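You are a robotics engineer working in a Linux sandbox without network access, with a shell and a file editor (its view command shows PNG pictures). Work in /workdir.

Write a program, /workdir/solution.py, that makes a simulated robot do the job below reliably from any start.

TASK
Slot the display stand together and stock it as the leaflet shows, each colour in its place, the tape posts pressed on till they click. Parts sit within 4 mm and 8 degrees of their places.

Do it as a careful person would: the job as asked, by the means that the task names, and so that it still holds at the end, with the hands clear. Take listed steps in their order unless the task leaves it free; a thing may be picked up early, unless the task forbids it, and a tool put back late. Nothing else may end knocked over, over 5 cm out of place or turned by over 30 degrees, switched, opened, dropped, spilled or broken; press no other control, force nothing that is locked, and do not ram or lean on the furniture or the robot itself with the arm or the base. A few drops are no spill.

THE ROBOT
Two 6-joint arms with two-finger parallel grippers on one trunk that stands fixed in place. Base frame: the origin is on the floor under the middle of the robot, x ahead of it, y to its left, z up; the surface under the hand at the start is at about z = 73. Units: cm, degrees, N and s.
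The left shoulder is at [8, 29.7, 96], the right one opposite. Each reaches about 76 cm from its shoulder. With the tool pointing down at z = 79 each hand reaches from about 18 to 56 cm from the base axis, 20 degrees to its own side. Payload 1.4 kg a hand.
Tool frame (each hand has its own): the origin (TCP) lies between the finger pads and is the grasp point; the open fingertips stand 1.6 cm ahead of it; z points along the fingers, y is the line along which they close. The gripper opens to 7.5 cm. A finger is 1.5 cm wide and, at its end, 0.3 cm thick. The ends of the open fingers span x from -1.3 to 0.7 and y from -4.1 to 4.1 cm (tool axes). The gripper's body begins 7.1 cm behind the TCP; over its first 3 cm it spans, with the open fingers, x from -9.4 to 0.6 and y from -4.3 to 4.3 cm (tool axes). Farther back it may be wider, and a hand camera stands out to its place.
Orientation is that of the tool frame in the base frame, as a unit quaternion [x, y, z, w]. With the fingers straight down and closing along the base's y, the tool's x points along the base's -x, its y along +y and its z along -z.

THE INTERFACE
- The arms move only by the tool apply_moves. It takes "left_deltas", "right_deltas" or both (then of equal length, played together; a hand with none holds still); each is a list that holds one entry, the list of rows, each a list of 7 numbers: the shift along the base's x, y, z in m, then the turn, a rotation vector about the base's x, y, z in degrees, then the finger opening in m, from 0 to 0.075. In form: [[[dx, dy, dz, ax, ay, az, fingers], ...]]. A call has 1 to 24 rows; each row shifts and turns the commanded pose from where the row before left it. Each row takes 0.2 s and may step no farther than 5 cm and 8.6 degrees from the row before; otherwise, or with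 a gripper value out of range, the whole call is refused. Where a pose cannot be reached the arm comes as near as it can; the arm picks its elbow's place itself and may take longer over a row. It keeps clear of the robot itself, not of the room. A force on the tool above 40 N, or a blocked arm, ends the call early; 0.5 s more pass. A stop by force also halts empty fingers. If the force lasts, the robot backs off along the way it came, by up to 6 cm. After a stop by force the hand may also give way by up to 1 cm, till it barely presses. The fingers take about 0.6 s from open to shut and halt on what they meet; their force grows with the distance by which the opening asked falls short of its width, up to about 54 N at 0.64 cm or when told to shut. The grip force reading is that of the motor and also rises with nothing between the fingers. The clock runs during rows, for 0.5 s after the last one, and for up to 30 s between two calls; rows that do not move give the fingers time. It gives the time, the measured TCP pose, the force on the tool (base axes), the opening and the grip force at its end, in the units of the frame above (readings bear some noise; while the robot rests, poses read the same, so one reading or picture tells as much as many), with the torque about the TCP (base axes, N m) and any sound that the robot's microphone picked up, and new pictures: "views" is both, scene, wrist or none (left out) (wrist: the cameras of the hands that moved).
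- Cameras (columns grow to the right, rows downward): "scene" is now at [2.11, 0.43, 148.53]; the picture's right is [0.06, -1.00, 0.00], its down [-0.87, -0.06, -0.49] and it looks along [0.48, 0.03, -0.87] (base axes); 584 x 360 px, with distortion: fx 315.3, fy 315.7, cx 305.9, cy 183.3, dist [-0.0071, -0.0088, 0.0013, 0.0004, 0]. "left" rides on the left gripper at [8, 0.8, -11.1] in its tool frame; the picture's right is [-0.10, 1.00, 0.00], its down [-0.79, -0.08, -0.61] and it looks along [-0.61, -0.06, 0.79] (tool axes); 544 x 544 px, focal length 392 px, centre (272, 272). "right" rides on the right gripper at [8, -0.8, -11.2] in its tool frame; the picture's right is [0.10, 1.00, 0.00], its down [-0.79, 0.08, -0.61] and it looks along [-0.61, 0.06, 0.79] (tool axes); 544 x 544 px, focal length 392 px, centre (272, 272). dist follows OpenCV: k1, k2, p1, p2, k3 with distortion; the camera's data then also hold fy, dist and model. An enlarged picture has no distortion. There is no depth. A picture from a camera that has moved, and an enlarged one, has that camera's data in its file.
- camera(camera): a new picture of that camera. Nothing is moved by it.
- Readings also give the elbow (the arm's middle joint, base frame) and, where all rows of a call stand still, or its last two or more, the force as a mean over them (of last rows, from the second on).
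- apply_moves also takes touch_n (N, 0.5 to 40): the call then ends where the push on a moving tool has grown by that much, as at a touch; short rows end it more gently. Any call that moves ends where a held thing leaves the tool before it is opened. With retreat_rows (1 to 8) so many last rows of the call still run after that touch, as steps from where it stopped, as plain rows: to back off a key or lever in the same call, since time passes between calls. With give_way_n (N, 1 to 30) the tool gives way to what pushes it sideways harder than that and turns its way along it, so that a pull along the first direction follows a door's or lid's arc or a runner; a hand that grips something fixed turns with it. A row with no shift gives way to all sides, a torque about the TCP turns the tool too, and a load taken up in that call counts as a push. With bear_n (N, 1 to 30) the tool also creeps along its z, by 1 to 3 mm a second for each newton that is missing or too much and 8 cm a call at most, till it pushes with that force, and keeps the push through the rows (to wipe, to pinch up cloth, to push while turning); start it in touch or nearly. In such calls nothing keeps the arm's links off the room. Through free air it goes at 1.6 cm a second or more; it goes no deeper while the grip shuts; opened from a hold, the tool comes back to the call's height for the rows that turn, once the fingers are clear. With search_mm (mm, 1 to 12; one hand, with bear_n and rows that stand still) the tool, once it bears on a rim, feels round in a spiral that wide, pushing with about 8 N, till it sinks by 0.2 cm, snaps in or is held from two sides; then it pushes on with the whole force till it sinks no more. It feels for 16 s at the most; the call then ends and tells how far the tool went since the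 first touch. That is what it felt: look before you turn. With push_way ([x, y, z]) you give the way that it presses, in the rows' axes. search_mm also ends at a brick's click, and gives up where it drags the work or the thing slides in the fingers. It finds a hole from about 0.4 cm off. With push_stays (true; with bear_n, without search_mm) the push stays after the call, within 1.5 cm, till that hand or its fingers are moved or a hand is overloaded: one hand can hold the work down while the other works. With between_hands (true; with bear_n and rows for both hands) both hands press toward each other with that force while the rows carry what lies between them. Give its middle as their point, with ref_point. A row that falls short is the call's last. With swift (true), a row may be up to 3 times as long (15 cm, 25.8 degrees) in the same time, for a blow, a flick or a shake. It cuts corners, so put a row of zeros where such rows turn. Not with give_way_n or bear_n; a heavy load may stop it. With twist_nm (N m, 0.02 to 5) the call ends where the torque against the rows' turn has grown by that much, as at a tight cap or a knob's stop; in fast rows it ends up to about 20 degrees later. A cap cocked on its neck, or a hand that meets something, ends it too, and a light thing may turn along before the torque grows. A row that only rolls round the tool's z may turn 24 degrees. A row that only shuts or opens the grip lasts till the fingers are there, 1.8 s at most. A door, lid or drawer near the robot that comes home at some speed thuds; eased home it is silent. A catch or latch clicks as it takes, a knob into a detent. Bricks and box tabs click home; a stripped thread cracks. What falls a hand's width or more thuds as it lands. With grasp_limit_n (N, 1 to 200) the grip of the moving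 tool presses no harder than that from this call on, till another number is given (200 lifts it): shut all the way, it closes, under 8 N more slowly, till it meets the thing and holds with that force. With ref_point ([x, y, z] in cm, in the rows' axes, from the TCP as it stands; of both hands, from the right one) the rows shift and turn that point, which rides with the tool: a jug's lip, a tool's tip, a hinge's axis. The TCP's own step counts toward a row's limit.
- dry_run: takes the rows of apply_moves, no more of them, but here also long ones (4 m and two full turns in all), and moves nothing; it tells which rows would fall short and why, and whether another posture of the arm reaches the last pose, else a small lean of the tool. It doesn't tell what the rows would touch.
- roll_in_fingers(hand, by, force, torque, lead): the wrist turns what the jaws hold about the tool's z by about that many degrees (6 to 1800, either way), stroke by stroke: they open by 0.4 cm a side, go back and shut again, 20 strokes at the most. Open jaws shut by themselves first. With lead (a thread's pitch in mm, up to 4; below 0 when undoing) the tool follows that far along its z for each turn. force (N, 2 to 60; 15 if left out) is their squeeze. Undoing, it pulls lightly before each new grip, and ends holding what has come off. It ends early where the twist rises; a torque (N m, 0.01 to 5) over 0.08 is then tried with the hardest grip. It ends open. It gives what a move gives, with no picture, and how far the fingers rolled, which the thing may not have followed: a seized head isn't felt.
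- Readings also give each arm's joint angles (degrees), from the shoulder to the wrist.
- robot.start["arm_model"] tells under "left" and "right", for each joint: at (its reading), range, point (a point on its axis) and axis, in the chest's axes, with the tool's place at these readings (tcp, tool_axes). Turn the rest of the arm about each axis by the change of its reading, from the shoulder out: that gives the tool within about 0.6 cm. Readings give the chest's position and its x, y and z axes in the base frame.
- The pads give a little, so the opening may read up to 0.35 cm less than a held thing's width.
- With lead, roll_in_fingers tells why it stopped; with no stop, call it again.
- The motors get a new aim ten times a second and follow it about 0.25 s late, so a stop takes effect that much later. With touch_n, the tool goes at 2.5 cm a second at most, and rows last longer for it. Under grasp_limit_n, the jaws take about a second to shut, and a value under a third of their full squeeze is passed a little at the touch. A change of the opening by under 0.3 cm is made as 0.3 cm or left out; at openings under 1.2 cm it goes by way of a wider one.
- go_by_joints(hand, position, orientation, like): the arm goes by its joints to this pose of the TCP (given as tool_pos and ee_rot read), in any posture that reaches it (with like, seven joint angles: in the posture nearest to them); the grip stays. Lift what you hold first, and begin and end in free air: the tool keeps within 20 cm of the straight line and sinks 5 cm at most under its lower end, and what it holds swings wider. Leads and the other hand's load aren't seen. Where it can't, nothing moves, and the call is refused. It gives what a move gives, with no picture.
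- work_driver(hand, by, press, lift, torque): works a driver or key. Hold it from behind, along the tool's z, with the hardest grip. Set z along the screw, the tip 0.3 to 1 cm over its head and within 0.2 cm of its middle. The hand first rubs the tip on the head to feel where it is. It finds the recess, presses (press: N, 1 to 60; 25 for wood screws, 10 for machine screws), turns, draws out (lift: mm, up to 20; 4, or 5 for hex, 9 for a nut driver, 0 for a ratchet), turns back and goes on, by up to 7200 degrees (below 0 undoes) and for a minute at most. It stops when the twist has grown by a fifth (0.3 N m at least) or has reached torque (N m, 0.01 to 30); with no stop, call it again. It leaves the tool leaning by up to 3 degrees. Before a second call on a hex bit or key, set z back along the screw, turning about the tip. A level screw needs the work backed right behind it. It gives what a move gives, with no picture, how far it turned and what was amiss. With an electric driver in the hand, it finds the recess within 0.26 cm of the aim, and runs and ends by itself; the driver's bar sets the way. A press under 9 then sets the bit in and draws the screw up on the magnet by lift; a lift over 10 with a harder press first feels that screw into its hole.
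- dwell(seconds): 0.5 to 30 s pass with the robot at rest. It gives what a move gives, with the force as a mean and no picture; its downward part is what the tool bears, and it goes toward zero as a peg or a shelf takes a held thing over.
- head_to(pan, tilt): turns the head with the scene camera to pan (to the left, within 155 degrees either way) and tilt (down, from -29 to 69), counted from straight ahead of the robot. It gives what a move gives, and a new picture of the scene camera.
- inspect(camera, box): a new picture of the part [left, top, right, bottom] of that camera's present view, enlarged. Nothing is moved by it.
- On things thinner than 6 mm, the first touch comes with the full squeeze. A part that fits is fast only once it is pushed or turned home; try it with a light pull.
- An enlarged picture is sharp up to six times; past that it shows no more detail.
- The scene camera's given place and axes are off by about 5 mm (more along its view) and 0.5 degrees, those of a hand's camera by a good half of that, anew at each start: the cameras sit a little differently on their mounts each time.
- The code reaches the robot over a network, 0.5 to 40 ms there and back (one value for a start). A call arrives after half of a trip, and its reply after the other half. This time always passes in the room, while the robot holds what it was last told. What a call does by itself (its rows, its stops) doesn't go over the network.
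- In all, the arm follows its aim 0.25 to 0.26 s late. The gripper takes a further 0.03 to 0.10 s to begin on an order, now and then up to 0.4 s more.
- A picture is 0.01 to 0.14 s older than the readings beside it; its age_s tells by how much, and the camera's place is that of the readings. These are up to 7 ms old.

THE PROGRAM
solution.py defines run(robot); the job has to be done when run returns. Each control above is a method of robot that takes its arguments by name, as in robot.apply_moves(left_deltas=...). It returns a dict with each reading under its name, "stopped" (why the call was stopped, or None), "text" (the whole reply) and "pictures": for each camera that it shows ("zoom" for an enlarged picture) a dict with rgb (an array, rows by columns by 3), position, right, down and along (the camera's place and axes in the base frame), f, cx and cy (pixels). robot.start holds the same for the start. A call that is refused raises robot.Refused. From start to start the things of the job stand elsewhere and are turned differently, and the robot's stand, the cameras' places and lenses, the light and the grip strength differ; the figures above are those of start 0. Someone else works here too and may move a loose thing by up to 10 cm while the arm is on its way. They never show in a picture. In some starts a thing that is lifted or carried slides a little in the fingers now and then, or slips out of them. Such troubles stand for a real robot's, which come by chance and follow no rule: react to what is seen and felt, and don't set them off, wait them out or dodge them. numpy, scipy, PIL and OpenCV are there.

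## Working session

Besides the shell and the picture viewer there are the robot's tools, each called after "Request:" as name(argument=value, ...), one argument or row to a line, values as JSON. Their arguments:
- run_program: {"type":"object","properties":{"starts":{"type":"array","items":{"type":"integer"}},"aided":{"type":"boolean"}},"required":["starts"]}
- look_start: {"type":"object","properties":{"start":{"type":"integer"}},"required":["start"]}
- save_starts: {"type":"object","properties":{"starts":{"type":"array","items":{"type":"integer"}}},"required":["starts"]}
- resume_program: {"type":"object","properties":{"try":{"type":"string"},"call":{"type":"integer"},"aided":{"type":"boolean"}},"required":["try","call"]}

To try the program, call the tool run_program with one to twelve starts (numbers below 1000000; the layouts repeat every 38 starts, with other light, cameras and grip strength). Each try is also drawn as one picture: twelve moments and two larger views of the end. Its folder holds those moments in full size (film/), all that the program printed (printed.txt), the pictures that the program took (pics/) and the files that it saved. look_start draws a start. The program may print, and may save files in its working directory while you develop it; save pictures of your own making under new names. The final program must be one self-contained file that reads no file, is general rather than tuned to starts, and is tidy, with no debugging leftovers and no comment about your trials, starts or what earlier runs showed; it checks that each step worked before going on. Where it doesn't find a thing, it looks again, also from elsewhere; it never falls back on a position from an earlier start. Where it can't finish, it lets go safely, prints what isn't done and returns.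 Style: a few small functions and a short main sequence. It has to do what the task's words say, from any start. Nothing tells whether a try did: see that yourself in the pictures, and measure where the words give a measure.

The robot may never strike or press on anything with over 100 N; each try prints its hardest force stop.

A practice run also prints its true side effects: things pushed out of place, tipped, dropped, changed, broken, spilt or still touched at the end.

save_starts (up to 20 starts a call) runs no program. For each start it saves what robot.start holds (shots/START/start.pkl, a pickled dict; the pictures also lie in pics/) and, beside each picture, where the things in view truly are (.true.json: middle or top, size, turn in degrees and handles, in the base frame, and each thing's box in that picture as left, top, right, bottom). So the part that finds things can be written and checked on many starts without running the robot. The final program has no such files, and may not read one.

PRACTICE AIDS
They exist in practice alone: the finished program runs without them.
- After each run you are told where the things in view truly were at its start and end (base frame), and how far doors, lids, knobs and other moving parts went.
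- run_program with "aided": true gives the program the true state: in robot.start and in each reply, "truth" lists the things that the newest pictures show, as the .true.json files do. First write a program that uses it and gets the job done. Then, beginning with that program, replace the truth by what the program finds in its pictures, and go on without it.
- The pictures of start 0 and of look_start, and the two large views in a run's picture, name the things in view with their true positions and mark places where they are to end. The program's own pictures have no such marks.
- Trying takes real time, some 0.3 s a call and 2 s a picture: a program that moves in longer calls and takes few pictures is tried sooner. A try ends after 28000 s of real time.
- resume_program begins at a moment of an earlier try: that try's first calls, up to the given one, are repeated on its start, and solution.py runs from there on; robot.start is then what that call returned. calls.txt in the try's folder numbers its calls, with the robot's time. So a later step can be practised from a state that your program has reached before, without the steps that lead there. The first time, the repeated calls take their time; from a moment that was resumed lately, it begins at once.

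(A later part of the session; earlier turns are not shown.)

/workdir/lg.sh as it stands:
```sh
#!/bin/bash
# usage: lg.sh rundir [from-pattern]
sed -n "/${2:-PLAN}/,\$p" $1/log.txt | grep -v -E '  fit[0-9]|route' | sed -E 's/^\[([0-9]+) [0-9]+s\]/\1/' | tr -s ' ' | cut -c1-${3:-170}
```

Request:
run_program(
  starts=[17,18,20,23,24,25,26,28,31,33,35,36],
)

```text
start 17: the program ran to its end; ended at 1823 s after 1060 calls; force stops 0; side effects: none; picture: runs/045_start17/film.png
truly, at the start (base frame, cm): stand base middle [56.2, -1.4, 73.9], turned -93.0 degrees; stepped side middle [63.6, 28.1, 83.5], turned -101.0 degrees; stepped side middle [62.6, 23.2, 83.5], turned -101.0 degrees; header sign middle [61.1, 18.4, 76.4], turned -11.0 degrees; stand shelf middle [56.2, -26.0, 73.5], turned 0.0 degrees; stand shelf middle [56.2, -34.0, 73.5], turned 0.0 degrees; stand shelf middle [56.2, -18.0, 74.0], turned 0.0 degrees; washi tape roll middle [39.3, -18.4, 73.7], turned -146.0 degrees; flower stamp middle [46.5, 24.4, 74.2], turned -161.0 degrees; washi tape roll middle [37.4, -30.7, 73.7], turned -173.0 degrees; flower stamp middle [48.6, 30.9, 74.2], turned -83.0 degrees; washi tape roll middle [35.6, -7.5, 73.7], turned -2.0 degrees; flower stamp middle [41.3, 25.2, 74.2], turned -76.0 degrees; glitter jar middle [40.1, 17.8, 74.9], turned -4.0 degrees; glitter jar middle [34.3, 28.3, 74.9], turned -74.0 degrees; glitter jar middle [32.9, 2.9, 74.9], turned -43.0 degrees
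truly, at the end (base frame, cm): stand base middle [40.7, -2.7, 73.9], turned -91.0 degrees; stepped side middle [41.5, 6.8, 83.5], turned -91.0 degrees; stepped side middle [41.1, -12.2, 83.5], turned -91.0 degrees; header sign middle [49.2, -2.9, 92.5], turned -91.0 degrees; stand shelf middle [34.8, -2.6, 78.0], turned 89.0 degrees; stand shelf middle [40.1, -2.7, 81.5], turned 89.0 degrees; stand shelf middle [45.3, -2.8, 85.5], turned 89.0 degrees; washi tape roll middle [45.5, 2.8, 86.2], turned -146.0 degrees; flower stamp middle [34.9, 3.1, 79.1], turned 178.0 degrees; washi tape roll middle [45.3, -2.8, 86.2], turned -179.0 degrees; flower stamp middle [34.8, -2.6, 79.1], turned -90.0 degrees; washi tape roll middle [45.3, -8.4, 86.2], turned -106.0 degrees; flower stamp middle [34.7, -8.1, 79.1], turned -1.0 degrees; glitter jar middle [40.3, 3.9, 83.3], turned 85.0 degrees; glitter jar middle [40.1, -0.5, 83.3], turned 15.0 degrees; glitter jar middle [40.1, -4.9, 83.3], turned 16.0 degrees
The stand is assembled and stocked.

start 18: the program did not end by itself; ended at 114 s after 61 calls; force stops 0; side effects: none; picture: runs/045_start18/film.png
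truly, at the start (base frame, cm): stand base middle [56.5, 4.5, 73.9], turned -90.0 degrees; stepped side middle [58.1, 35.1, 83.5], turned -93.0 degrees; stepped side middle [57.9, 30.1, 83.5], turned -93.0 degrees; header sign middle [57.1, 25.1, 76.4], turned -3.0 degrees; stand shelf middle [56.2, -21.0, 73.5], turned 0.0 degrees; stand shelf middle [56.2, -29.0, 73.5], turned 0.0 degrees; stand shelf middle [56.2, -13.0, 74.0], turned 0.0 degrees; washi tape roll middle [37.1, -19.4, 73.7], turned 95.0 degrees; flower stamp middle [37.1, 35.7, 74.2], turned -82.0 degrees; washi tape roll middle [39.3, -29.1, 73.7], turned 72.0 degrees; flower stamp middle [37.2, 12.9, 74.2], turned 85.0 degrees; washi tape roll middle [35.4, 0.8, 73.7], turned 23.0 degrees; flower stamp middle [43.0, 10.1, 74.2], turned 17.0 degrees; glitter jar middle [41.0, 22.1, 74.9], turned -111.0 degrees; glitter jar middle [42.4, 35.7, 74.9], turned -79.0 degrees; glitter jar middle [42.7, 3.4, 74.9], turned 157.0 degrees
truly, at the end (base frame, cm): stand base middle [56.5, 4.5, 73.9], turned -90.0 degrees; stepped side middle [58.1, 35.1, 83.5], turned -93.0 degrees; stepped side middle [57.9, 30.1, 83.5], turned -93.0 degrees; header sign middle [57.1, 25.1, 76.4], turned -3.0 degrees; stand shelf middle [56.2, -21.0, 73.5], turned 0.0 degrees; stand shelf middle [56.2, -29.0, 73.5], turned 0.0 degrees; stand shelf middle [56.2, -13.0, 74.0], turned 0.0 degrees; washi tape roll middle [37.1, -19.4, 73.7], turned 95.0 degrees; flower stamp middle [37.1, 35.7, 74.2], turned -82.0 degrees; washi tape roll middle [39.3, -29.1, 73.7], turned 72.0 degrees; flower stamp middle [37.2, 12.9, 74.2], turned 85.0 degrees; washi tape roll middle [33.3, -13.3, 73.7], turned -52.0 degrees; flower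 stamp middle [43.0, 10.1, 74.2], turned 17.0 degrees; glitter jar middle [41.0, 22.1, 74.9], turned -111.0 degrees; glitter jar middle [42.4, 35.7, 74.9], turned -79.0 degrees; glitter jar middle [42.7, 3.4, 74.9], turned 157.0 degrees

start 20: the program ran to its end; ended at 1986 s after 1132 calls; force stops 0; side effects: none; picture: runs/045_start20/film.png
truly, at the start (base frame, cm): stand base middle [61.5, -0.5, 73.9], turned -90.0 degrees; stepped side middle [63.9, 28.5, 83.5], turned -78.0 degrees; stepped side middle [64.9, 23.6, 83.5], turned -78.0 degrees; header sign middle [65.5, 18.6, 76.4], turned 12.0 degrees; stand shelf middle [60.6, -26.6, 73.5], turned 1.0 degrees; stand shelf middle [61.2, -34.0, 73.5], turned 0.0 degrees; stand shelf middle [60.1, -17.5, 74.0], turned 3.0 degrees; washi tape roll middle [41.4, -24.7, 73.7], turned -155.0 degrees; flower stamp middle [47.1, 4.3, 74.2], turned 52.0 degrees; washi tape roll middle [42.7, -37.7, 73.7], turned -171.0 degrees; flower stamp middle [45.3, 28.0, 74.2], turned 2.0 degrees; washi tape roll middle [41.5, -12.7, 73.7], turned -53.0 degrees; flower stamp middle [41.6, 15.5, 74.2], turned -107.0 degrees; glitter jar middle [39.3, 9.1, 74.9], turned 84.0 degrees; glitter jar middle [40.8, 30.6, 74.9], turned -90.0 degrees; glitter jar middle [42.1, 3.5, 74.9], turned -89.0 degrees
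truly, at the end (base frame, cm): stand base middle [46.5, 0.0, 73.9], turned -85.0 degrees; stepped side middle [46.2, 9.5, 83.5], turned -85.0 degrees; stepped side middle [47.9, -9.4, 83.5], turned -85.0 degrees; header sign middle [54.9, 0.8, 92.5], turned -85.0 degrees; stand shelf middle [40.6, -0.6, 78.0], turned 95.0 degrees; stand shelf middle [45.8, -0.1, 81.5], turned 95.0 degrees; stand shelf middle [51.1, 0.4, 85.5], turned 95.0 degrees; washi tape roll middle [50.6, 5.9, 86.2], turned -92.0 degrees; flower stamp middle [40.1, 5.0, 79.1], turned 95.0 degrees; washi tape roll middle [51.1, 0.4, 86.2], turned -62.0 degrees; flower stamp middle [40.6, -0.6, 79.1], turned 6.0 degrees; washi tape roll middle [51.6, -5.1, 86.2], turned -50.0 degrees; flower stamp middle [41.1, -6.2, 79.1], turned -175.0 degrees; glitter jar middle [45.2, 6.5, 83.3], turned 120.0 degrees; glitter jar middle [45.6, 2.1, 83.3], turned -25.0 degrees; glitter jar middle [46.1, -2.3, 83.3], turned -174.0 degrees
The stand is assembled and stocked.

start 23: the program ran to its end; ended at 1993 s after 1161 calls; force stops 0; side effects: none; picture: runs/045_start23/film.png
truly, at the start (base frame, cm): stand base middle [56.5, -5.5, 73.9], turned -90.0 degrees; stepped side middle [61.9, 25.6, 83.5], turned -94.0 degrees; stepped side middle [61.6, 20.6, 83.5], turned -94.0 degrees; header sign middle [60.7, 15.6, 76.4], turned -4.0 degrees; stand shelf middle [54.2, -31.1, 73.5], turned -4.0 degrees; stand shelf middle [56.2, -39.0, 73.5], turned 0.0 degrees; stand shelf middle [56.2, -23.0, 74.0], turned 0.0 degrees; washi tape roll middle [34.2, -33.5, 73.7], turned -127.0 degrees; flower stamp middle [45.5, 16.4, 74.2], turned 16.0 degrees; washi tape roll middle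 [40.1, -41.1, 73.7], turned 57.0 degrees; flower stamp middle [35.8, 25.4, 74.2], turned 53.0 degrees; washi tape roll middle [34.4, -17.2, 73.7], turned -101.0 degrees; flower stamp middle [36.4, 11.1, 74.2], turned -110.0 degrees; glitter jar middle [38.1, 0.7, 74.9], turned 82.0 degrees; glitter jar middle [36.1, 19.5, 74.9], turned -100.0 degrees; glitter jar middle [37.7, -6.5, 74.9], turned -59.0 degrees
truly, at the end (base frame, cm): stand base middle [40.5, -6.8, 73.9], turned -91.0 degrees; stepped side middle [41.3, 2.7, 83.5], turned -91.0 degrees; stepped side middle [40.9, -16.3, 83.5], turned -91.0 degrees; header sign middle [49.0, -6.9, 92.5], turned -91.0 degrees; stand shelf middle [34.5, -6.6, 78.0], turned 89.0 degrees; stand shelf middle [39.8, -6.7, 81.5], turned 89.0 degrees; stand shelf middle [45.1, -6.9, 85.5], turned 89.0 degrees; washi tape roll middle [45.2, -1.3, 86.2], turned -143.0 degrees; flower stamp middle [34.6, -1.0, 79.1], turned -2.0 degrees; washi tape roll middle [45.1, -6.9, 86.2], turned -140.0 degrees; flower stamp middle [34.5, -6.6, 79.1], turned 0.0 degrees; washi tape roll middle [45.1, -12.4, 86.2], turned 31.0 degrees; flower stamp middle [34.4, -12.3, 79.1], turned 179.0 degrees; glitter jar middle [40.0, -0.1, 83.3], turned 124.0 degrees; glitter jar middle [39.8, -4.5, 83.3], turned -162.0 degrees; glitter jar middle [39.8, -9.0, 83.3], turned 120.0 degrees
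The stand is assembled and stocked.

start 24: the program ran to its end; ended at 2094 s after 1231 calls; force stops 0; side effects: none; picture: runs/045_start24/film.png
truly, at the start (base frame, cm): stand base middle [55.2, -5.4, 73.9], turned -89.0 degrees; stepped side middle [63.8, 24.0, 83.5], turned -98.0 degrees; stepped side middle [63.1, 19.1, 83.5], turned -98.0 degrees; header sign middle [61.9, 14.2, 76.4], turned -8.0 degrees; stand shelf middle [56.2, -31.0, 73.5], turned 0.0 degrees; stand shelf middle [56.2, -39.0, 73.5], turned 0.0 degrees; stand shelf middle [56.2, -23.0, 74.0], turned 0.0 degrees; washi tape roll middle [35.1, -23.9, 73.7], turned 36.0 degrees; flower stamp middle [34.7, 4.5, 74.2], turned -89.0 degrees; washi tape roll middle [39.8, -39.8, 73.7], turned 130.0 degrees; flower stamp middle [44.6, 24.5, 74.2], turned 100.0 degrees; washi tape roll middle [32.7, -12.0, 73.7], turned -128.0 degrees; flower stamp middle [40.8, 19.1, 74.2], turned 76.0 degrees; glitter jar middle [37.9, -0.9, 74.9], turned -110.0 degrees; glitter jar middle [35.3, 17.4, 74.9], turned 131.0 degrees; glitter jar middle [47.4, 17.6, 74.9], turned -88.0 degrees
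truly, at the end (base frame, cm): stand base middle [47.0, -5.3, 73.9], turned -86.0 degrees; stepped side middle [46.9, 4.2, 83.5], turned -86.0 degrees; stepped side middle [48.3, -14.8, 83.5], turned -86.0 degrees; header sign middle [55.5, -4.7, 92.5], turned -86.0 degrees; stand shelf middle [41.0, -5.8, 78.0], turned 94.0 degrees; stand shelf middle [46.4, -5.4, 81.5], turned 94.0 degrees; stand shelf middle [51.6, -5.0, 85.5], turned 94.0 degrees; washi tape roll middle [51.2, 0.6, 86.2], turned 174.0 degrees; flower stamp middle [40.6, -0.1, 79.1], turned 4.0 degrees; washi tape roll middle [51.6, -5.0, 86.2], turned -120.0 degrees; flower stamp middle [41.1, -5.8, 79.1], turned 95.0 degrees; washi tape roll middle [52.1, -10.6, 86.2], turned -93.0 degrees; flower stamp middle [41.4, -11.3, 79.1], turned 94.0 degrees; glitter jar middle [45.9, 1.2, 83.3], turned 79.0 degrees; glitter jar middle [46.2, -3.2, 83.3], turned 105.0 degrees; glitter jar middle [46.6, -7.6, 83.3], turned -9.0 degrees
The stand is assembled and stocked.

start 25: the program ran to its end; ended at 1957 s after 1131 calls; force stops 0; side effects: none; picture: runs/045_start25/film.png
truly, at the start (base frame, cm): stand base middle [61.5, -6.7, 73.9], turned -89.0 degrees; stepped side middle [63.9, 24.1, 83.5], turned -79.0 degrees; stepped side middle [64.9, 19.2, 83.5], turned -79.0 degrees; header sign middle [65.4, 14.2, 76.4], turned 11.0 degrees; stand shelf middle [57.6, -31.3, 73.5], turned -1.0 degrees; stand shelf middle [61.2, -39.0, 73.5], turned 0.0 degrees; stand shelf middle [61.2, -23.0, 74.0], turned 0.0 degrees; washi tape roll middle [41.4, -24.8, 73.7], turned -160.0 degrees; flower stamp middle [40.7, -10.2, 74.2], turned -39.0 degrees; washi tape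 roll middle [47.7, -45.2, 73.7], turned -1.0 degrees; flower stamp middle [50.6, 15.6, 74.2], turned 11.0 degrees; washi tape roll middle [40.1, -16.6, 73.7], turned -11.0 degrees; flower stamp middle [40.1, 12.2, 74.2], turned -109.0 degrees; glitter jar middle [43.2, 3.0, 74.9], turned -18.0 degrees; glitter jar middle [47.1, -4.5, 74.9], turned -7.0 degrees; glitter jar middle [41.8, 22.9, 74.9], turned -107.0 degrees
truly, at the end (base frame, cm): stand base middle [45.4, -4.9, 73.9], turned -84.0 degrees; stepped side middle [44.9, 4.6, 83.5], turned -84.0 degrees; stepped side middle [46.9, -14.3, 83.5], turned -84.0 degrees; header sign middle [65.4, 14.1, 76.4], turned 11.0 degrees; stand shelf middle [39.4, -5.6, 78.0], turned 96.0 degrees; stand shelf middle [44.6, -5.0, 81.5], turned 96.0 degrees; stand shelf middle [49.9, -4.4, 85.5], turned 96.0 degrees; washi tape roll middle [49.4, 1.1, 86.2], turned -81.0 degrees; flower stamp middle [37.9, -31.0, 74.2], turned -176.0 degrees; washi tape roll middle [49.9, -4.4, 86.2], turned 96.0 degrees; flower stamp middle [46.5, 27.5, 74.2], turned 97.0 degrees; washi tape roll middle [50.6, -10.0, 86.2], turned -97.0 degrees; flower stamp middle [40.1, 12.2, 74.2], turned -109.0 degrees; glitter jar middle [43.9, 1.6, 83.3], turned 96.0 degrees; glitter jar middle [44.5, -2.8, 83.3], turned 30.0 degrees; glitter jar middle [44.8, -7.2, 83.3], turned -29.0 degrees
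Stopped: can't find the blue jar
Not done: blue jar, orange stamp, black stamp, teal stamp, header

start 26: the program ran to its end; ended at 2481 s after 1489 calls; force stops 0; side effects: none; picture: runs/045_start26/film.png
truly, at the start (base frame, cm): stand base middle [56.5, -5.5, 73.9], turned -90.0 degrees; stepped side middle [62.4, 25.4, 83.5], turned -95.0 degrees; stepped side middle [61.9, 20.5, 83.5], turned -95.0 degrees; header sign middle [60.9, 15.5, 76.4], turned -5.0 degrees; stand shelf middle [56.2, -31.0, 73.5], turned 0.0 degrees; stand shelf middle [56.2, -39.0, 73.5], turned 0.0 degrees; stand shelf middle [56.2, -23.0, 74.0], turned 0.0 degrees; washi tape roll middle [39.4, -23.4, 73.7], turned -12.0 degrees; flower stamp middle [42.0, -1.7, 74.2], turned -136.0 degrees; washi tape roll middle [40.6, -35.0, 73.7], turned -170.0 degrees; flower stamp middle [36.2, 25.0, 74.2], turned -41.0 degrees; washi tape roll middle [40.5, -12.5, 73.7], turned -122.0 degrees; flower stamp middle [37.1, 9.8, 74.2], turned 137.0 degrees; glitter jar middle [34.7, 16.6, 74.9], turned 47.0 degrees; glitter jar middle [45.9, 19.2, 74.9], turned -112.0 degrees; glitter jar middle [35.1, -4.8, 74.9], turned 87.0 degrees
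truly, at the end (base frame, cm): stand base middle [39.3, 3.2, 73.9], turned -73.0 degrees; stepped side middle [37.1, 12.4, 83.5], turned -73.0 degrees; stepped side middle [42.7, -5.7, 83.5], turned -73.0 degrees; header sign middle [47.4, 5.6, 92.5], turned -73.0 degrees; stand shelf middle [33.7, 1.4, 78.0], turned 107.0 degrees; stand shelf middle [38.7, 2.9, 81.5], turned 107.0 degrees; stand shelf middle [43.8, 4.5, 85.5], turned 107.0 degrees; washi tape roll middle [42.1, 9.8, 86.2], turned -10.0 degrees; flower stamp middle [32.1, 6.7, 79.1], turned 17.0 degrees; washi tape roll middle [43.8, 4.5, 86.2], turned -127.0 degrees; flower stamp middle [33.7, 1.4, 79.1], turned -73.0 degrees; washi tape roll middle [45.5, -0.9, 86.2], turned 3.0 degrees; flower stamp middle [35.4, -3.9, 79.1], turned -163.0 degrees; glitter jar middle [36.7, 9.2, 83.3], turned 172.0 degrees; glitter jar middle [38.0, 5.0, 83.3], turned -97.0 degrees; glitter jar middle [39.4, 0.9, 83.3], turned -94.0 degrees
The stand is assembled and stocked.

start 28: the program ran to its end; ended at 709 s after 399 calls; force stops 2, the hardest at 40 N; side effects: none; picture: runs/045_start28/film.png
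truly, at the start (base frame, cm): stand base middle [61.5, -0.5, 73.9], turned -90.0 degrees; stepped side middle [67.2, 27.8, 83.5], turned -89.0 degrees; stepped side middle [67.3, 22.8, 83.5], turned -89.0 degrees; header sign middle [66.9, 17.8, 76.4], turned 1.0 degrees; stand shelf middle [57.9, -29.1, 73.5], turned -1.0 degrees; stand shelf middle [60.9, -36.4, 73.5], turned 3.0 degrees; stand shelf middle [60.4, -17.7, 74.0], turned 3.0 degrees; washi tape roll middle [40.3, -23.6, 73.7], turned 79.0 degrees; flower stamp middle [44.2, 8.0, 74.2], turned -49.0 degrees; washi tape roll middle [41.7, -31.9, 73.7], turned 104.0 degrees; flower stamp middle [42.4, 24.6, 74.2], turned 149.0 degrees; washi tape roll middle [38.1, -3.2, 73.7], turned 72.0 degrees; flower stamp middle [54.4, 28.8, 74.2], turned 85.0 degrees; glitter jar middle [38.0, 9.2, 74.9], turned 82.0 degrees; glitter jar middle [44.6, 19.1, 74.9], turned 92.0 degrees; glitter jar middle [39.6, 15.3, 74.9], turned -51.0 degrees
truly, at the end (base frame, cm): stand base middle [47.0, -2.2, 73.9], turned -85.0 degrees; stepped side middle [46.7, 7.4, 83.5], turned -85.0 degrees; stepped side middle [48.5, -11.6, 83.5], turned -85.0 degrees; header sign middle [66.9, 17.8, 76.4], turned 1.0 degrees; stand shelf middle [57.4, -32.7, 73.5], turned -10.0 degrees; stand shelf middle [61.7, -38.6, 73.5], turned -9.0 degrees; stand shelf middle [60.4, -17.7, 74.0], turned 3.0 degrees; washi tape roll middle [40.3, -23.6, 73.7], turned 79.0 degrees; flower stamp middle [44.1, 32.7, 74.2], turned 5.0 degrees; washi tape roll middle [41.7, -31.9, 73.7], turned 104.0 degrees; flower stamp middle [42.4, 24.6, 74.2], turned 149.0 degrees; washi tape roll middle [38.0, -39.5, 73.7], turned -59.0 degrees;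 flower stamp middle [54.4, 28.8, 74.2], turned 85.0 degrees; glitter jar middle [38.0, 32.5, 74.9], turned 148.0 degrees; glitter jar middle [44.6, 19.1, 74.9], turned 92.0 degrees; glitter jar middle [39.6, 15.3, 74.9], turned -51.0 degrees
Stopped: stopped in row 2 (right hand): the force on the tool passed its limit at 40 N (the readings are from after the stop); the commanded pose is now the measured one
Not done: white shelf, pink shelf, yellow shelf, left post, middle post, right post, teal roll, pink roll, purple roll, red jar, gold jar, green jar, blue jar, orange stamp, black stamp, teal stamp, header

start 31: the program ran to its end; ended at 1940 s after 1117 calls; force stops 0; side effects: none; picture: runs/045_start31/film.png
truly, at the start (base frame, cm): stand base middle [56.5, -0.5, 73.9], turned -90.0 degrees; stepped side middle [64.9, 28.4, 83.5], turned -88.0 degrees; stepped side middle [65.2, 23.4, 83.5], turned -88.0 degrees; header sign middle [64.8, 18.4, 76.4], turned 2.0 degrees; stand shelf middle [56.2, -26.0, 73.5], turned 0.0 degrees; stand shelf middle [56.2, -34.0, 73.5], turned 0.0 degrees; stand shelf middle [56.2, -18.0, 74.0], turned 0.0 degrees; washi tape roll middle [35.6, -26.3, 73.7], turned -93.0 degrees; flower stamp middle [34.4, 20.1, 74.2], turned 56.0 degrees; washi tape roll middle [35.2, -39.3, 73.7], turned 8.0 degrees; flower stamp middle [49.5, 18.3, 74.2], turned 114.0 degrees; washi tape roll middle [38.3, -10.6, 73.7], turned 9.0 degrees; flower stamp middle [42.3, 24.2, 74.2], turned 151.0 degrees; glitter jar middle [42.4, 15.7, 74.9], turned -133.0 degrees; glitter jar middle [37.3, 34.0, 74.9], turned 96.0 degrees; glitter jar middle [34.3, 4.4, 74.9], turned 37.0 degrees
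truly, at the end (base frame, cm): stand base middle [41.5, -0.9, 73.9], turned -90.0 degrees; stepped side middle [42.0, 8.6, 83.5], turned -90.0 degrees; stepped side middle [42.1, -10.4, 83.5], turned -90.0 degrees; header sign middle [49.9, -0.8, 92.5], turned -90.0 degrees; stand shelf middle [35.6, -0.9, 78.0], turned 90.0 degrees; stand shelf middle [40.9, -0.9, 81.5], turned 90.0 degrees; stand shelf middle [46.1, -0.9, 85.5], turned 90.0 degrees; washi tape roll middle [46.2, 4.7, 86.2], turned -17.0 degrees; flower stamp middle [35.6, 4.8, 79.1], turned 0.0 degrees; washi tape roll middle [46.1, -0.9, 86.2], turned 129.0 degrees; flower stamp middle [35.6, -0.9, 79.1], turned 91.0 degrees; washi tape roll middle [46.0, -6.5, 86.2], turned -140.0 degrees; flower stamp middle [35.6, -6.4, 79.1], turned 90.0 degrees; glitter jar middle [40.9, 5.8, 83.3], turned -72.0 degrees; glitter jar middle [40.9, 1.4, 83.3], turned 9.0 degrees; glitter jar middle [40.9, -3.1, 83.3], turned 148.0 degrees
The stand is assembled and stocked.

start 33: the program ran to its end; ended at 2553 s after 1488 calls; force stops 0; side effects: none; picture: runs/045_start33/film.png
truly, at the start (base frame, cm): stand base middle [56.5, -5.5, 73.9], turned -90.0 degrees; stepped side middle [59.1, 25.6, 83.5], turned -89.0 degrees; stepped side middle [59.2, 20.6, 83.5], turned -89.0 degrees; header sign middle [58.8, 15.6, 76.4], turned 1.0 degrees; stand shelf middle [56.2, -31.0, 73.5], turned 0.0 degrees; stand shelf middle [54.3, -41.7, 73.5], turned -10.0 degrees; stand shelf middle [55.3, -23.8, 74.0], turned -3.0 degrees; washi tape roll middle [30.8, -17.1, 73.7], turned -139.0 degrees; flower stamp middle [39.9, 23.0, 74.2], turned 149.0 degrees; washi tape roll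 middle [36.7, -30.7, 73.7], turned -146.0 degrees; flower stamp middle [46.3, 23.0, 74.2], turned -92.0 degrees; washi tape roll middle [38.0, -14.7, 73.7], turned -164.0 degrees; flower stamp middle [43.1, 10.0, 74.2], turned -153.0 degrees; glitter jar middle [37.5, 10.4, 74.9], turned -15.0 degrees; glitter jar middle [41.9, 16.0, 74.9], turned -29.0 degrees; glitter jar middle [37.8, 5.6, 74.9], turned 90.0 degrees
truly, at the end (base frame, cm): stand base middle [48.3, -9.6, 73.9], turned -76.0 degrees; stepped side middle [46.5, -0.2, 83.5], turned -76.0 degrees; stepped side middle [51.1, -18.6, 83.5], turned -76.0 degrees; header sign middle [56.5, -7.4, 92.5], turned -76.0 degrees; stand shelf middle [42.4, -11.0, 78.0], turned 104.0 degrees; stand shelf middle [47.6, -9.7, 81.5], turned 104.0 degrees; stand shelf middle [52.8, -8.4, 85.5], turned 104.0 degrees; washi tape roll middle [51.4, -3.0, 86.2], turned -74.0 degrees; flower stamp middle [41.1, -5.6, 79.1], turned -166.0 degrees; washi tape roll middle [52.7, -8.4, 86.2], turned 167.0 degrees; flower stamp middle [42.5, -11.0, 79.1], turned -76.0 degrees; washi tape roll middle [54.1, -13.8, 86.2], turned -76.0 degrees; flower stamp middle [43.8, -16.4, 79.1], turned -76.0 degrees; glitter jar middle [46.0, -3.3, 83.3], turned 61.0 degrees; glitter jar middle [47.1, -7.6, 83.3], turned 30.0 degrees; glitter jar middle [48.1, -11.8, 83.3], turned 10.0 degrees
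The stand is assembled and stocked.

start 35: the program ran to its end; ended at 1314 s after 742 calls; force stops 0; side effects: none; picture: runs/045_start35/film.png
truly, at the start (base frame, cm): stand base middle [56.5, 4.5, 73.9], turned -90.0 degrees; stepped side middle [56.9, 34.5, 83.5], turned -99.0 degrees; stepped side middle [56.1, 29.6, 83.5], turned -99.0 degrees; header sign middle [54.8, 24.7, 76.4], turned -9.0 degrees; stand shelf middle [56.2, -21.0, 73.5], turned 0.0 degrees; stand shelf middle [56.2, -29.0, 73.5], turned 0.0 degrees; stand shelf middle [53.7, -12.5, 74.0], turned 3.0 degrees; washi tape roll middle [40.3, -3.6, 73.7], turned 20.0 degrees; flower stamp middle [42.3, 10.6, 74.2], turned -129.0 degrees; washi tape roll middle [39.3, -20.2, 73.7], turned -62.0 degrees; flower stamp middle [40.5, 32.8, 74.2], turned 140.0 degrees; washi tape roll middle [32.0, -5.8, 73.7], turned 155.0 degrees; flower stamp middle [32.3, 30.5, 74.2], turned 121.0 degrees; glitter jar middle [34.2, 10.6, 74.9], turned -167.0 degrees; glitter jar middle [38.3, 24.6, 74.9], turned 73.0 degrees; glitter jar middle [35.4, 4.0, 74.9], turned -22.0 degrees
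truly, at the end (base frame, cm): stand base middle [46.4, 7.2, 73.9], turned -71.0 degrees; stepped side middle [44.0, 16.0, 83.5], turned -71.0 degrees; stepped side middle [50.2, -2.0, 83.5], turned -71.0 degrees; header sign middle [54.8, 24.7, 76.4], turned -9.0 degrees; stand shelf middle [40.8, 5.1, 78.0], turned 109.0 degrees; stand shelf middle [45.9, 6.7, 81.5], turned 109.0 degrees; stand shelf middle [53.2, 5.6, 80.3], turned 56.0 degrees; washi tape roll middle [38.0, -27.1, 73.7], turned -81.0 degrees; flower stamp middle [33.9, 19.4, 74.2], turned -175.0 degrees; washi tape roll middle [39.3, -20.2, 73.7], turned -62.0 degrees; flower stamp middle [40.5, 32.8, 74.2], turned 140.0 degrees; washi tape roll middle [41.3, -34.3, 73.7], turned 114.0 degrees; flower stamp middle [32.3, 30.5, 74.2], turned 121.0 degrees; glitter jar middle [34.2, 37.9, 74.9], turned -132.0 degrees; glitter jar middle [38.3, 24.6, 74.9], turned 73.0 degrees; glitter jar middle [42.7, 38.1, 74.9], turned 74.0 degrees
Stopped: can't find the right post
Not done: right post, teal roll, pink roll, purple roll, red jar, gold jar, green jar, blue jar, orange stamp, black stamp, teal stamp, header

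start 36: the program did not end by itself; ended at 63 s after 38 calls; force stops 0; side effects: none; picture: runs/045_start36/film.png
truly, at the start (base frame, cm): stand base middle [61.8, -5.4, 73.9], turned -90.0 degrees; stepped side middle [66.6, 23.7, 83.5], turned -87.0 degrees; stepped side middle [66.9, 18.7, 83.5], turned -87.0 degrees; header sign middle [66.6, 13.7, 76.4], turned 3.0 degrees; stand shelf middle [61.2, -31.0, 73.5], turned 0.0 degrees; stand shelf middle [58.6, -43.0, 73.5], turned 2.0 degrees; stand shelf middle [59.8, -23.0, 74.0], turned -1.0 degrees; washi tape roll middle [45.8, -1.3, 73.7], turned -168.0 degrees; flower stamp middle [39.3, 3.6, 74.2], turned 24.0 degrees; washi tape roll middle [42.3, -44.8, 73.7], turned 92.0 degrees; flower stamp middle [49.4, 14.4, 74.2], turned -123.0 degrees; washi tape roll middle [40.4, -23.4, 73.7], turned -64.0 degrees; flower stamp middle [52.3, 25.5, 74.2], turned 63.0 degrees; glitter jar middle [37.8, 22.9, 74.9], turned -156.0 degrees; glitter jar middle [41.4, 29.5, 74.9], turned -39.0 degrees; glitter jar middle [44.7, -16.2, 74.9], turned -178.0 degrees
truly, at the end (base frame, cm): stand base middle [61.8, -5.4, 73.9], turned -90.0 degrees; stepped side middle [66.6, 23.7, 83.5], turned -87.0 degrees; stepped side middle [66.9, 18.7, 83.5], turned -87.0 degrees; header sign middle [66.6, 13.7, 76.4], turned 3.0 degrees; stand shelf middle [61.2, -31.0, 73.5], turned 0.0 degrees; stand shelf middle [58.6, -43.0, 73.5], turned 2.0 degrees; stand shelf middle [59.8, -23.0, 74.0], turned -1.0 degrees; washi tape roll middle [45.8, -1.3, 73.7], turned -168.0 degrees; flower stamp middle [39.3, 3.6, 74.2], turned 24.0 degrees; washi tape roll middle [42.3, -44.8, 73.7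], turned 92.0 degrees; flower stamp middle [49.4, 14.4, 74.2], turned -123.0 degrees; washi tape roll middle [40.4, -23.4, 73.7], turned -64.0 degrees; flower stamp middle [52.3, 25.5, 74.2], turned 63.0 degrees; glitter jar middle [37.8, 22.9, 74.9], turned -156.0 degrees; glitter jar middle [41.4, 29.5, 74.9], turned -39.0 degrees; glitter jar middle [44.7, -16.2, 74.9], turned -178.0 degrees
```

```bash
cd /workdir; python3 st.py 045; tail -12 runs/045_start18/printed.txt; tail -12 runs/045_start36/printed.txt
```

```text
start17 1060 calls 1438s: 
   69 look 13s teal roll [ 1.8 -8.4 0. ] purple roll [ 0.1 -0.4 0. ] stock 0.00
   aside4 draw@136 risi lesi whsh pish yesh lepo mipo ripo tero piro puro reja goja grja blja orst blst test he@982:1/9
start18 61 calls 211s: 
start20 1132 calls 1544s: aside6 draw@180 risi lesi whsh pish yesh@413:1/5 lepo mipo ripo tero piro puro reja goja grja blja@875:2/5 orst blst test he@1061:1/7
start23 1161 calls 1548s: aside5 draw@154 risi lesi whsh pish yesh lepo@421:2/4 mipo ripo tero@613:1/11 piro puro@738:1/4 reja goja grja blja orst blst test he@1083:1/8
start24 1231 calls 1602s: 
   163 look 13s red jar [-1. -4. -5.3] stock 0.00
   aside7 draw@209 risi lesi whsh@338:1/4 pish yesh lepo mipo ripo tero piro@715:1/4 puro reja goja grja blja orst blst test he@1100:2/15
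start25 1131 calls 1428s: aside9 draw@249 risi lesi whsh pish yesh 
   507 ! mount no free way
   yesh lepo mipo ripo tero piro puro reja 
   902 ! mount missed the red jar
   912 look 9s red jar [-1.7 -2.9 -5.2] stock 0.11
   reja@912:1/4 goja grja@1004:2/8 blja 
   1102 ! mount missed the blue jar
   1111 look 6s LOST blue jar stock 0.13
   blja 
   1111 ! mount can't find the blue jar
   1116 look 3s LOST blue jar stock 0.12
   blja 
   1116 ! mount can't find the blue jar
   1121 look 3s LOST blue jar stock 0.12
   blja 
   1121 ! mount can't find the blue jar
   1126 look 4s LOST blue jar stock 0.12
   blja 
   1126 ! mount can't find the blue jar
   1131 look 3s LOST blue jar stock 0.12
  
start26 1489 calls 2101s: aside6 draw@170 risi 
   215 ! mount out of reach
   risi lesi@263:1/5 whsh pish yesh lepo mipo ripo tero piro puro reja goja grja blja orst blst test he@1046:4/19 
   1210 ! mount can't see the header over the stand
   1216 look 17s base [ 1.9 3.9 17.6] stock 0.20
   he@1216:3/19 
   1355 ! mount can't see the header over the stand
   1362 look 16s base [-3.5 4.9 -0.3] OFF pink shelf [-0. -0.1 0.2 1. -2.1 0.3] OFF yellow shelf [ 0. -0.2 0.3 2. -2.4 0.6] stock 0.23
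   he@1362:3/13
start28 399 calls 609s: aside7 draw@201 risi lesi whsh 
   324 ! mount the white shelf isn't where it was
   whsh 
   343 ! mount missed the white shelf
   whsh 
   361 ! mount missed the white shelf
   whsh 
   376 STOP stopped in row 1 (right hand): the force on the tool passed its limit at 40 N (the readings are from afte
   376 ! mount stopped in row 1 (right hand): the force on the tool passed its limit at 40 N (the readings are from a
   whsh 
   392 STOP stopped in row 2 (right hand): the force on the tool passed its limit at 40 N (the readings are from afte
   392 ! mount stopped in row 2 (right hand): the force on the tool passed its limit at 40 N (the readings are from a
  
start31 1117 calls 1504s: aside5 draw@147 risi lesi whsh pish yesh lepo mipo ripo tero piro puro reja goja grja blja orst blst test he@979:3/15
start33 1488 calls 2032s: 
   103 look 13s yellow shelf [-3.9 2.7 -0.1] stock 0.00
   aside7 draw@198 risi lesi whsh pish yesh 
   504 look 5s OFF pink shelf [ 0. 0. 0.3 -1.4 -0.2 0.4] stock 0.00
   lepo 
   551 look 6s OFF pink shelf [ 0.1 0. 0.3 -1.3 -0.2 0.4] stock 0.00
   mipo 
   597 look 6s OFF pink shelf [ 0.1 0. 0.3 -1.3 -0.2 0.4] stock 0.00
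   ripo 
   649 look 5s OFF pink shelf [ 0.1 0. 0.3 -1.2 -0.2 0.3] stock 0.00
   tero 
   701 look 5s OFF pink shelf [ 0.1 0. 0.3 -1.3 -0.2 0.4] stock 0.07
   piro 
   742 look 5s OFF pink shelf [ 0.1 0. 0.3 -1.3 -0.2 0.4] stock 0.12
   puro 
   794 look 4s OFF pink shelf [ 0.1 0. 0.3 -1.3 -0.2 0.4] stock 0.13
   reja@794:2/2 goja grja@895:4/13 blja orst blst test he@1188:3/19 
   1354 ! mount can't see the header over the stand
   1360 look 20s base [ 3.3 -4.3 7.5] stock 0.09
   he@1360:3/12
start35 742 calls 1019s: 
   37 ! set_aside the purple roll isn't where it was
   48 look 22s purple roll [4.1 5.4 0. ] stock 0.00
   aside9 draw@238 risi lesi@324:1/4 whsh pish yesh@471:1/5 lepo mipo ripo 
   677 ! mount out of reach
   684 look 7s right post [ 1.1 -0.1 0. ] stock 0.00
   ripo 
   699 ! mount can't see the right post over the stand
   706 look 16s OFF yellow shelf [ 0.3 0. 0. -0.1 0. 0.2] stock 0.00
   ripo 
   720 ! mount the right post isn't where it was
   730 look 12s base [ 1.4 3. 13.3] OFF yellow shelf [ 0.6 0.5 0.1 0.1 0.3 -0.4] LOST right post stock 0.00
   ripo 
   730 ! mount can't find the right post
   736 look 8s OFF yellow shelf [ 0.2 0.2 0.1 -0.5 0.5 0.4] LOST right post stock 0.00
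   ripo 
   736 ! mount can't find the right post
   742 look 12s OFF yellow shelf [ 0.2 0.2 0.1 -0.5 0.5 0.4] LOST right post stock 0.00
  
start36 38 calls 176s: 
```

```bash
cd /workdir; for s in 18 36; do ls runs/045_start$s | head -20 | tr '\n' ' '; cat runs/045_start$s/printed.txt; tail -5 runs/045_start$s/log.txt | cut -c1-200; tail -3 runs/045_start$s/calls.txt | cut -c1-300; done; free -m
```

```text
calls.txt ck38.pkl ck61.pkl film film.png fit log.txt pics printed.txt solution.py text.txt [50 178s]   fit13 sight 0.9s m=0.71 m0=0.00 n=719 [-0.05 -0.42  0.35 -0.51  0.15 -0.35]
[55 183s]   route left [[15.0, 54.0, 98.0]] 0.7s
[61 189s]   fit14 refit_stand 1.0s m=0.99 m0=0.99 n=929 [-0. -0.  0.  0.  0. -0.]
[61 198s] look 16s stock 0.00
[61 211s] > set_aside black stamp
59 114.2 s inspect
60 114.2 s inspect
61 114.2 s inspect
calls.txt ck38.pkl film film.png fit log.txt pics printed.txt solution.py text.txt [38 124s]   fit10 refit_stand 1.0s m=1.00 m0=1.00 n=932 [ 0.   -0.    0.    0.    0.   -0.03]
[38 134s] look 12s header [0.4 0.1 0.1] stock 0.00
[38 134s] > choose_track
[38 163s] < choose_track [61.05 -5.85]->[46.5 -6. ] 5
[38 176s] > set_aside orange stamp
36 62.8 s inspect
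37 62.8 s inspect
38 62.8 s inspect
               total        used        free      shared  buff/cache   available
Mem:            3984         391        2831          13        1010        3593
Swap:              0           0           0
```

```bash
cd /workdir; dmesg 2>/dev/null | tail -3; python3 st.py 043 | grep -o "he@[0-9:/]*\| head" | tr '\n' ' '; echo; ./lg.sh runs/045_start26 "mount header" 200 | sed 's/gauge 3 //;s/ side//g' | head -64
```

```text
he@968:1/6  head  head  head  head  head  head  head  head  head he@1027:1/8 he@1142:1/9 he@1139:1/8 
1046 > mount header
1046 > pick header
1055 < pick left worth 0.87 lean 60 width 0.5
1055 > fit_in left
1062 < #184 m0.81 [[0.44, 0.86, 5.67], [0.54, 0.88, 5.44]] rot [ 0.5 -0.1 0.5] slid [ 0.1 -0.5 0.1] left[-0.1 -0.1 -0.6] right[ 0. -0.1 -0.3]
1065 < aim 2 [[0.4, -0.06, 4.25], [0.3, -0.04, 4.41]]
1068 < #185 m0.81 [[0.06, -0.24, 3.97], [0.09, -0.21, 4.12]] rot [-0.5 0.3 0. ] slid [ 0.1 -0.6 0.1] left[ 0. -0.1 -0. ] right[ 0. 0. -0.2]
1073 < aim 5 [[0.37, -0.04, 4.22], [0.39, -0.0, 4.49]]
1078 < #186 m0.84 [[0.25, 0.02, 2.05], [0.37, 0.04, 1.92]] rot [0.4 2.4 0.3] slid [ 0.1 -0.6 0.4] left[ 0. -0.1 -0.2] right[ 0. -0. -0.2]
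1079 < bear_down 1 F=0.0 [[0.38, -0.24, 2.06], [0.42, -0.23, 2.11]]
1082 < #187 m0.82 [[0.31, -0.02, 2.04], [0.53, -0.02, 2.05]] rot [-0.2 1.9 0.3] slid [ 0.1 -0.6 0.5] left[0.1 0.3 0.2] right[ 0. 0.4 -0.2]
1084 < bear_down 2 F=1.4 [[0.12, -0.32, 1.96], [0.11, -0.32, 2.21]]
1087 < #188 m0.84 [[0.34, -0.08, 2.01], [0.21, -0.09, 2.21]] rot [-0.6 2. -0.6] slid [ 0.1 -0.6 0.8] left[0.1 0.8 0. ] right[-0. 0.7 -0.4]
1089 < bear_down 2 F=2.0 [[0.33, -0.5, 1.92], [0.32, -0.51, 2.0]]
1092 < #189 m0.84 [[0.35, -0.14, 2.04], [0.31, -0.13, 1.93]] rot [ 0.3 1.6 -0.3] slid [ 0.1 -0.6 1.5] left[ 0. 2.1 -0.1] right[-0.1 1.9 -0.8]
1093 < bear_down 1 F=0.0 [[0.65, -0.31, 2.04], [0.61, -0.3, 2.2]]
1096 < #190 m0.83 [[0.43, -0.17, 2.03], [0.35, -0.09, 2.26]] rot [-0. 0.5 -0.1] slid [ 0.1 -0.6 2. ] left[0.1 2.6 0.4] right[-0.2 2.8 0.3]
1098 < bear_down 2 F=1.4 [[0.22, -0.37, 1.91], [0.29, -0.29, 2.06]]
1101 < #191 m0.84 [[0.42, -0.18, 1.99], [0.64, -0.19, 1.89]] rot [0.4 0.7 0.5] slid [ 0. -0.6 2.3] left[ 0.1 3.2 -0.2] right[ 0. 3. -0.5]
1102 < bear_down 1 F=0.0 [[0.5, -0.13, 2.08], [0.73, -0.14, 2.06]]
1105 < #192 m0.82 [[0.43, -0.18, 2.0], [0.64, -0.19, 1.91]] rot [0.3 0.6 0.5] slid [ 0. -0.6 2.3] left[ 0.1 3.1 -0.1] right[ 0. 3. -0.4]
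1107 < bear_down 2 F=1.4 [[0.39, -0.25, 1.86], [0.52, -0.26, 1.93]]
1110 < #193 m0.84 [[0.46, -0.18, 2.0], [0.53, -0.16, 2.0]] rot [0.2 0.3 0.2] slid [ 0. -0.6 2.8] left[ 0.1 3.1 -0.1] right[-0.1 3. -0.5]
1112 < bear_down 2 F=2.0 [[0.45, -0.23, 1.88], [0.46, -0.21, 2.18]]
1115 < #194 m0.84 [[0.49, -0.18, 2.01], [0.58, -0.18, 1.9]] rot [ 0.3 -0.3 0.1] slid [ 0. -0.6 3.8] left[ 0.1 3.1 -0.1] right[-0. 2.9 -0.6]
1117 < bear_down 2 F=2.6 [[0.41, -0.28, 1.89], [0.33, -0.28, 2.14]]
1120 < #195 m0.85 [[0.48, -0.17, 2.0], [0.33, -0.16, 1.84]] rot [ 0.4 -0.6 -0.7] slid [ 0. -0.6 4.9] left[ 0.1 2.9 -0.1] right[ 0. 2.8 -0.5]
1122 < aim 1 [[0.24, 0.05, 4.15], [0.28, 0.06, 4.44]]
1125 < #196 m0.80 [[0.02, -0.15, 4.1], [-0.12, -0.13, 4.48]] rot [-1.1 0.3 -0.5] slid [-0. -0.7 4.4] left[ 0. 2.9 -0.2] right[ 0. 2.9 -0.4]
1129 < aim 4 [[0.34, 0.01, 4.38], [0.37, 0.02, 4.64]]
1133 < #197 m0.82 [[0.33, 0.04, 3.82], [0.33, 0.06, 4.07]] rot [-0.9 0.5 -0.2] slid [-0. -0.7 4.5] left[ 0. 3.1 -0.1] right[ 0. 3.1 -0.4]
1134 < bear_down 1 F=0.0 [[0.24, -0.26, 3.8], [0.2, -0.24, 3.96]]
1137 < #198 m0.81 [[0.34, 0.03, 3.8], [0.39, 0.04, 3.99]] rot [-0.7 0.2 -0.1] slid [-0. -0.7 4.5] left[0.1 3.5 0. ] right[ 0. 3.4 -0.4]
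1139 < bear_down 2 F=1.4 [[0.29, -0.34, 3.74], [0.35, -0.33, 3.77]]
1142 < #199 m0.81 [[0.36, -0.08, 3.79], [0.4, -0.08, 3.83]] rot [-0.2 -0.3 -0. ] slid [-0. -0.7 4.6] left[ 0. 4.4 -0.1] right[-0. 4.3 -0.3]
1143 < bear_down 1 F=0.0 [[0.47, -0.25, 3.79], [0.45, -0.24, 4.06]]
1146 < #200 m0.79 [[0.38, -0.14, 3.77], [0.42, -0.12, 3.93]] rot [-0.7 -0.5 -0.2] slid [-0. -0.7 4.7] left[0. 4.7 0. ] right[ 0. 4.7 -0.3]
1148 < bear_down 2 F=1.4 [[-0.26, 0.34, 2.43], [0.1, 0.37, 1.84]]
1151 < #201 m0.84 [[-0.04, -1.05, 2.33], [0.08, -1.02, 1.76]] rot [1.6 0.6 0.2] slid [-0. -0.6 4.8] left[ 0. -0.4 -0.2] right[ 0. -0.3 -0.4]
1152 < bear_down 1 F=0.0 [[0.3, -0.54, 1.74], [0.19, -0.51, 1.7]]
1155 < #202 m0.86 [[0.0, -1.01, 1.84], [-0.02, -0.96, 1.82]] rot [ 0.1 0.3 -0.1] slid [-0. -0.7 4.8] left[ 0. -1.2 -0.1] right[ 0. -1.1 0.1]
1156 < bear_down 1 F=0.0 [[0.37, -1.54, 1.55], [-0.04, -1.48, 2.26]]
1159 < #203 m0.85 [[0.03, -1.05, 1.83], [-0.07, -0.95, 1.82]] rot [-0.1 -1.1 -0.9] slid [-0.1 -0.7 6.9] left[ 0.1 -0.1 0.7] right[ 0. 0.2 -0.1]
1161 < bear_down 2 F=1.4 [[0.04, -0.92, 1.48], [-0.07, -0.81, 2.2]]
1164 < #204 m0.85 [[0.04, -1.0, 1.84], [0.04, -0.92, 1.79]] rot [-0.1 -2. -0.9] slid [-0.1 -0.7 9.2] left[ 0.1 -1. 0.7] right[ 0. -0.8 -0.2]
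1166 < bear_down 2 F=2.0 [[-0.02, -1.01, 1.62], [-0.04, -0.92, 2.27]]
1169 < #205 m0.84 [[0.05, -0.97, 1.86], [0.02, -0.89, 1.83]] rot [-0.1 -2.4 -0.7] slid [-0.2 -0.8 11.2] left[ 0.1 -1.4 0.6] right[ 0. -1.2 0. ]
1171 < bear_down 2 F=2.6 [[-0.07, -0.44, 1.88], [-0.2, -0.37, 1.96]]
1174 < #206 m0.83 [[0.03, -0.87, 1.9], [0.07, -0.89, 1.77]] rot [-0.1 -1.8 -0.8] slid [-0.2 -0.8 11.4] left[ 0.1 -3.7 0.6] right[ 0. -3.7 -0.4]
1177 < aim 2 [[0.33, 0.07, 4.32], [0.55, 0.05, 4.53]]
1180 < #207 m0.81 [[0.46, 0.99, 4.35], [0.19, 0.81, 4.39]] rot [-0.9 0.3 -0.8] slid [-0.2 -0.8 11.3] left[ 0. -0. 0.2] right[ 0. -0. -0.1]
1196 < aim 16 [[-0.05, 0.08, 4.36], [-0.5, -0.09, 4.82]]
1200 < #208 m0.80 [[-0.06, 0.09, 3.83], [-0.39, -0.74, 3.47]] rot [-2. 4.7 -1.2] slid [-0.2 -1.2 11.1] left[ 0. -0.2 0.6] right[-0. -0.2 -0.3]
1201 < bear_down 1 F=0.0 [[-0.77, 0.26, 2.8], [-2.03, -0.48, 3.85]]
1204 < #214 m0.67 [[-0.08, 1.08, 4.06], [-1.51, -2.97, 3.21]] rot [-5.2 3.5 -0.9] slid [ 0.1 -0.8 12.5] left[ 0.1 -1.7 -1.2] right[ 0. -1.7 -0.8]
1207 < aim 2 [[0.25, 4.95, 3.75], [-3.02, 1.09, 5.16]]
1210 ! fit_in Trouble can't see the header over the stand
1210 ! mount Trouble can't see the header over the stand
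1210 > back_off
1216 look 17s base [ 1.9 3.9 17.6] stock 0.20
1216 > mount header
1216 > fit_in left
1224 < #225 m0.78 [[-3.42, 0.98, 3.78], [-8.64, 0.54, 7.37]] rot [-11.2 2.4 -16. ] slid [-0. -0.5 13.7] left[ 0.1 -0.3 0. ] right[0. 0.1 0.3]
1227 < aim 2 [[0.17, -0.07, 4.24], [-0.17, -0.06, 4.71]]
```

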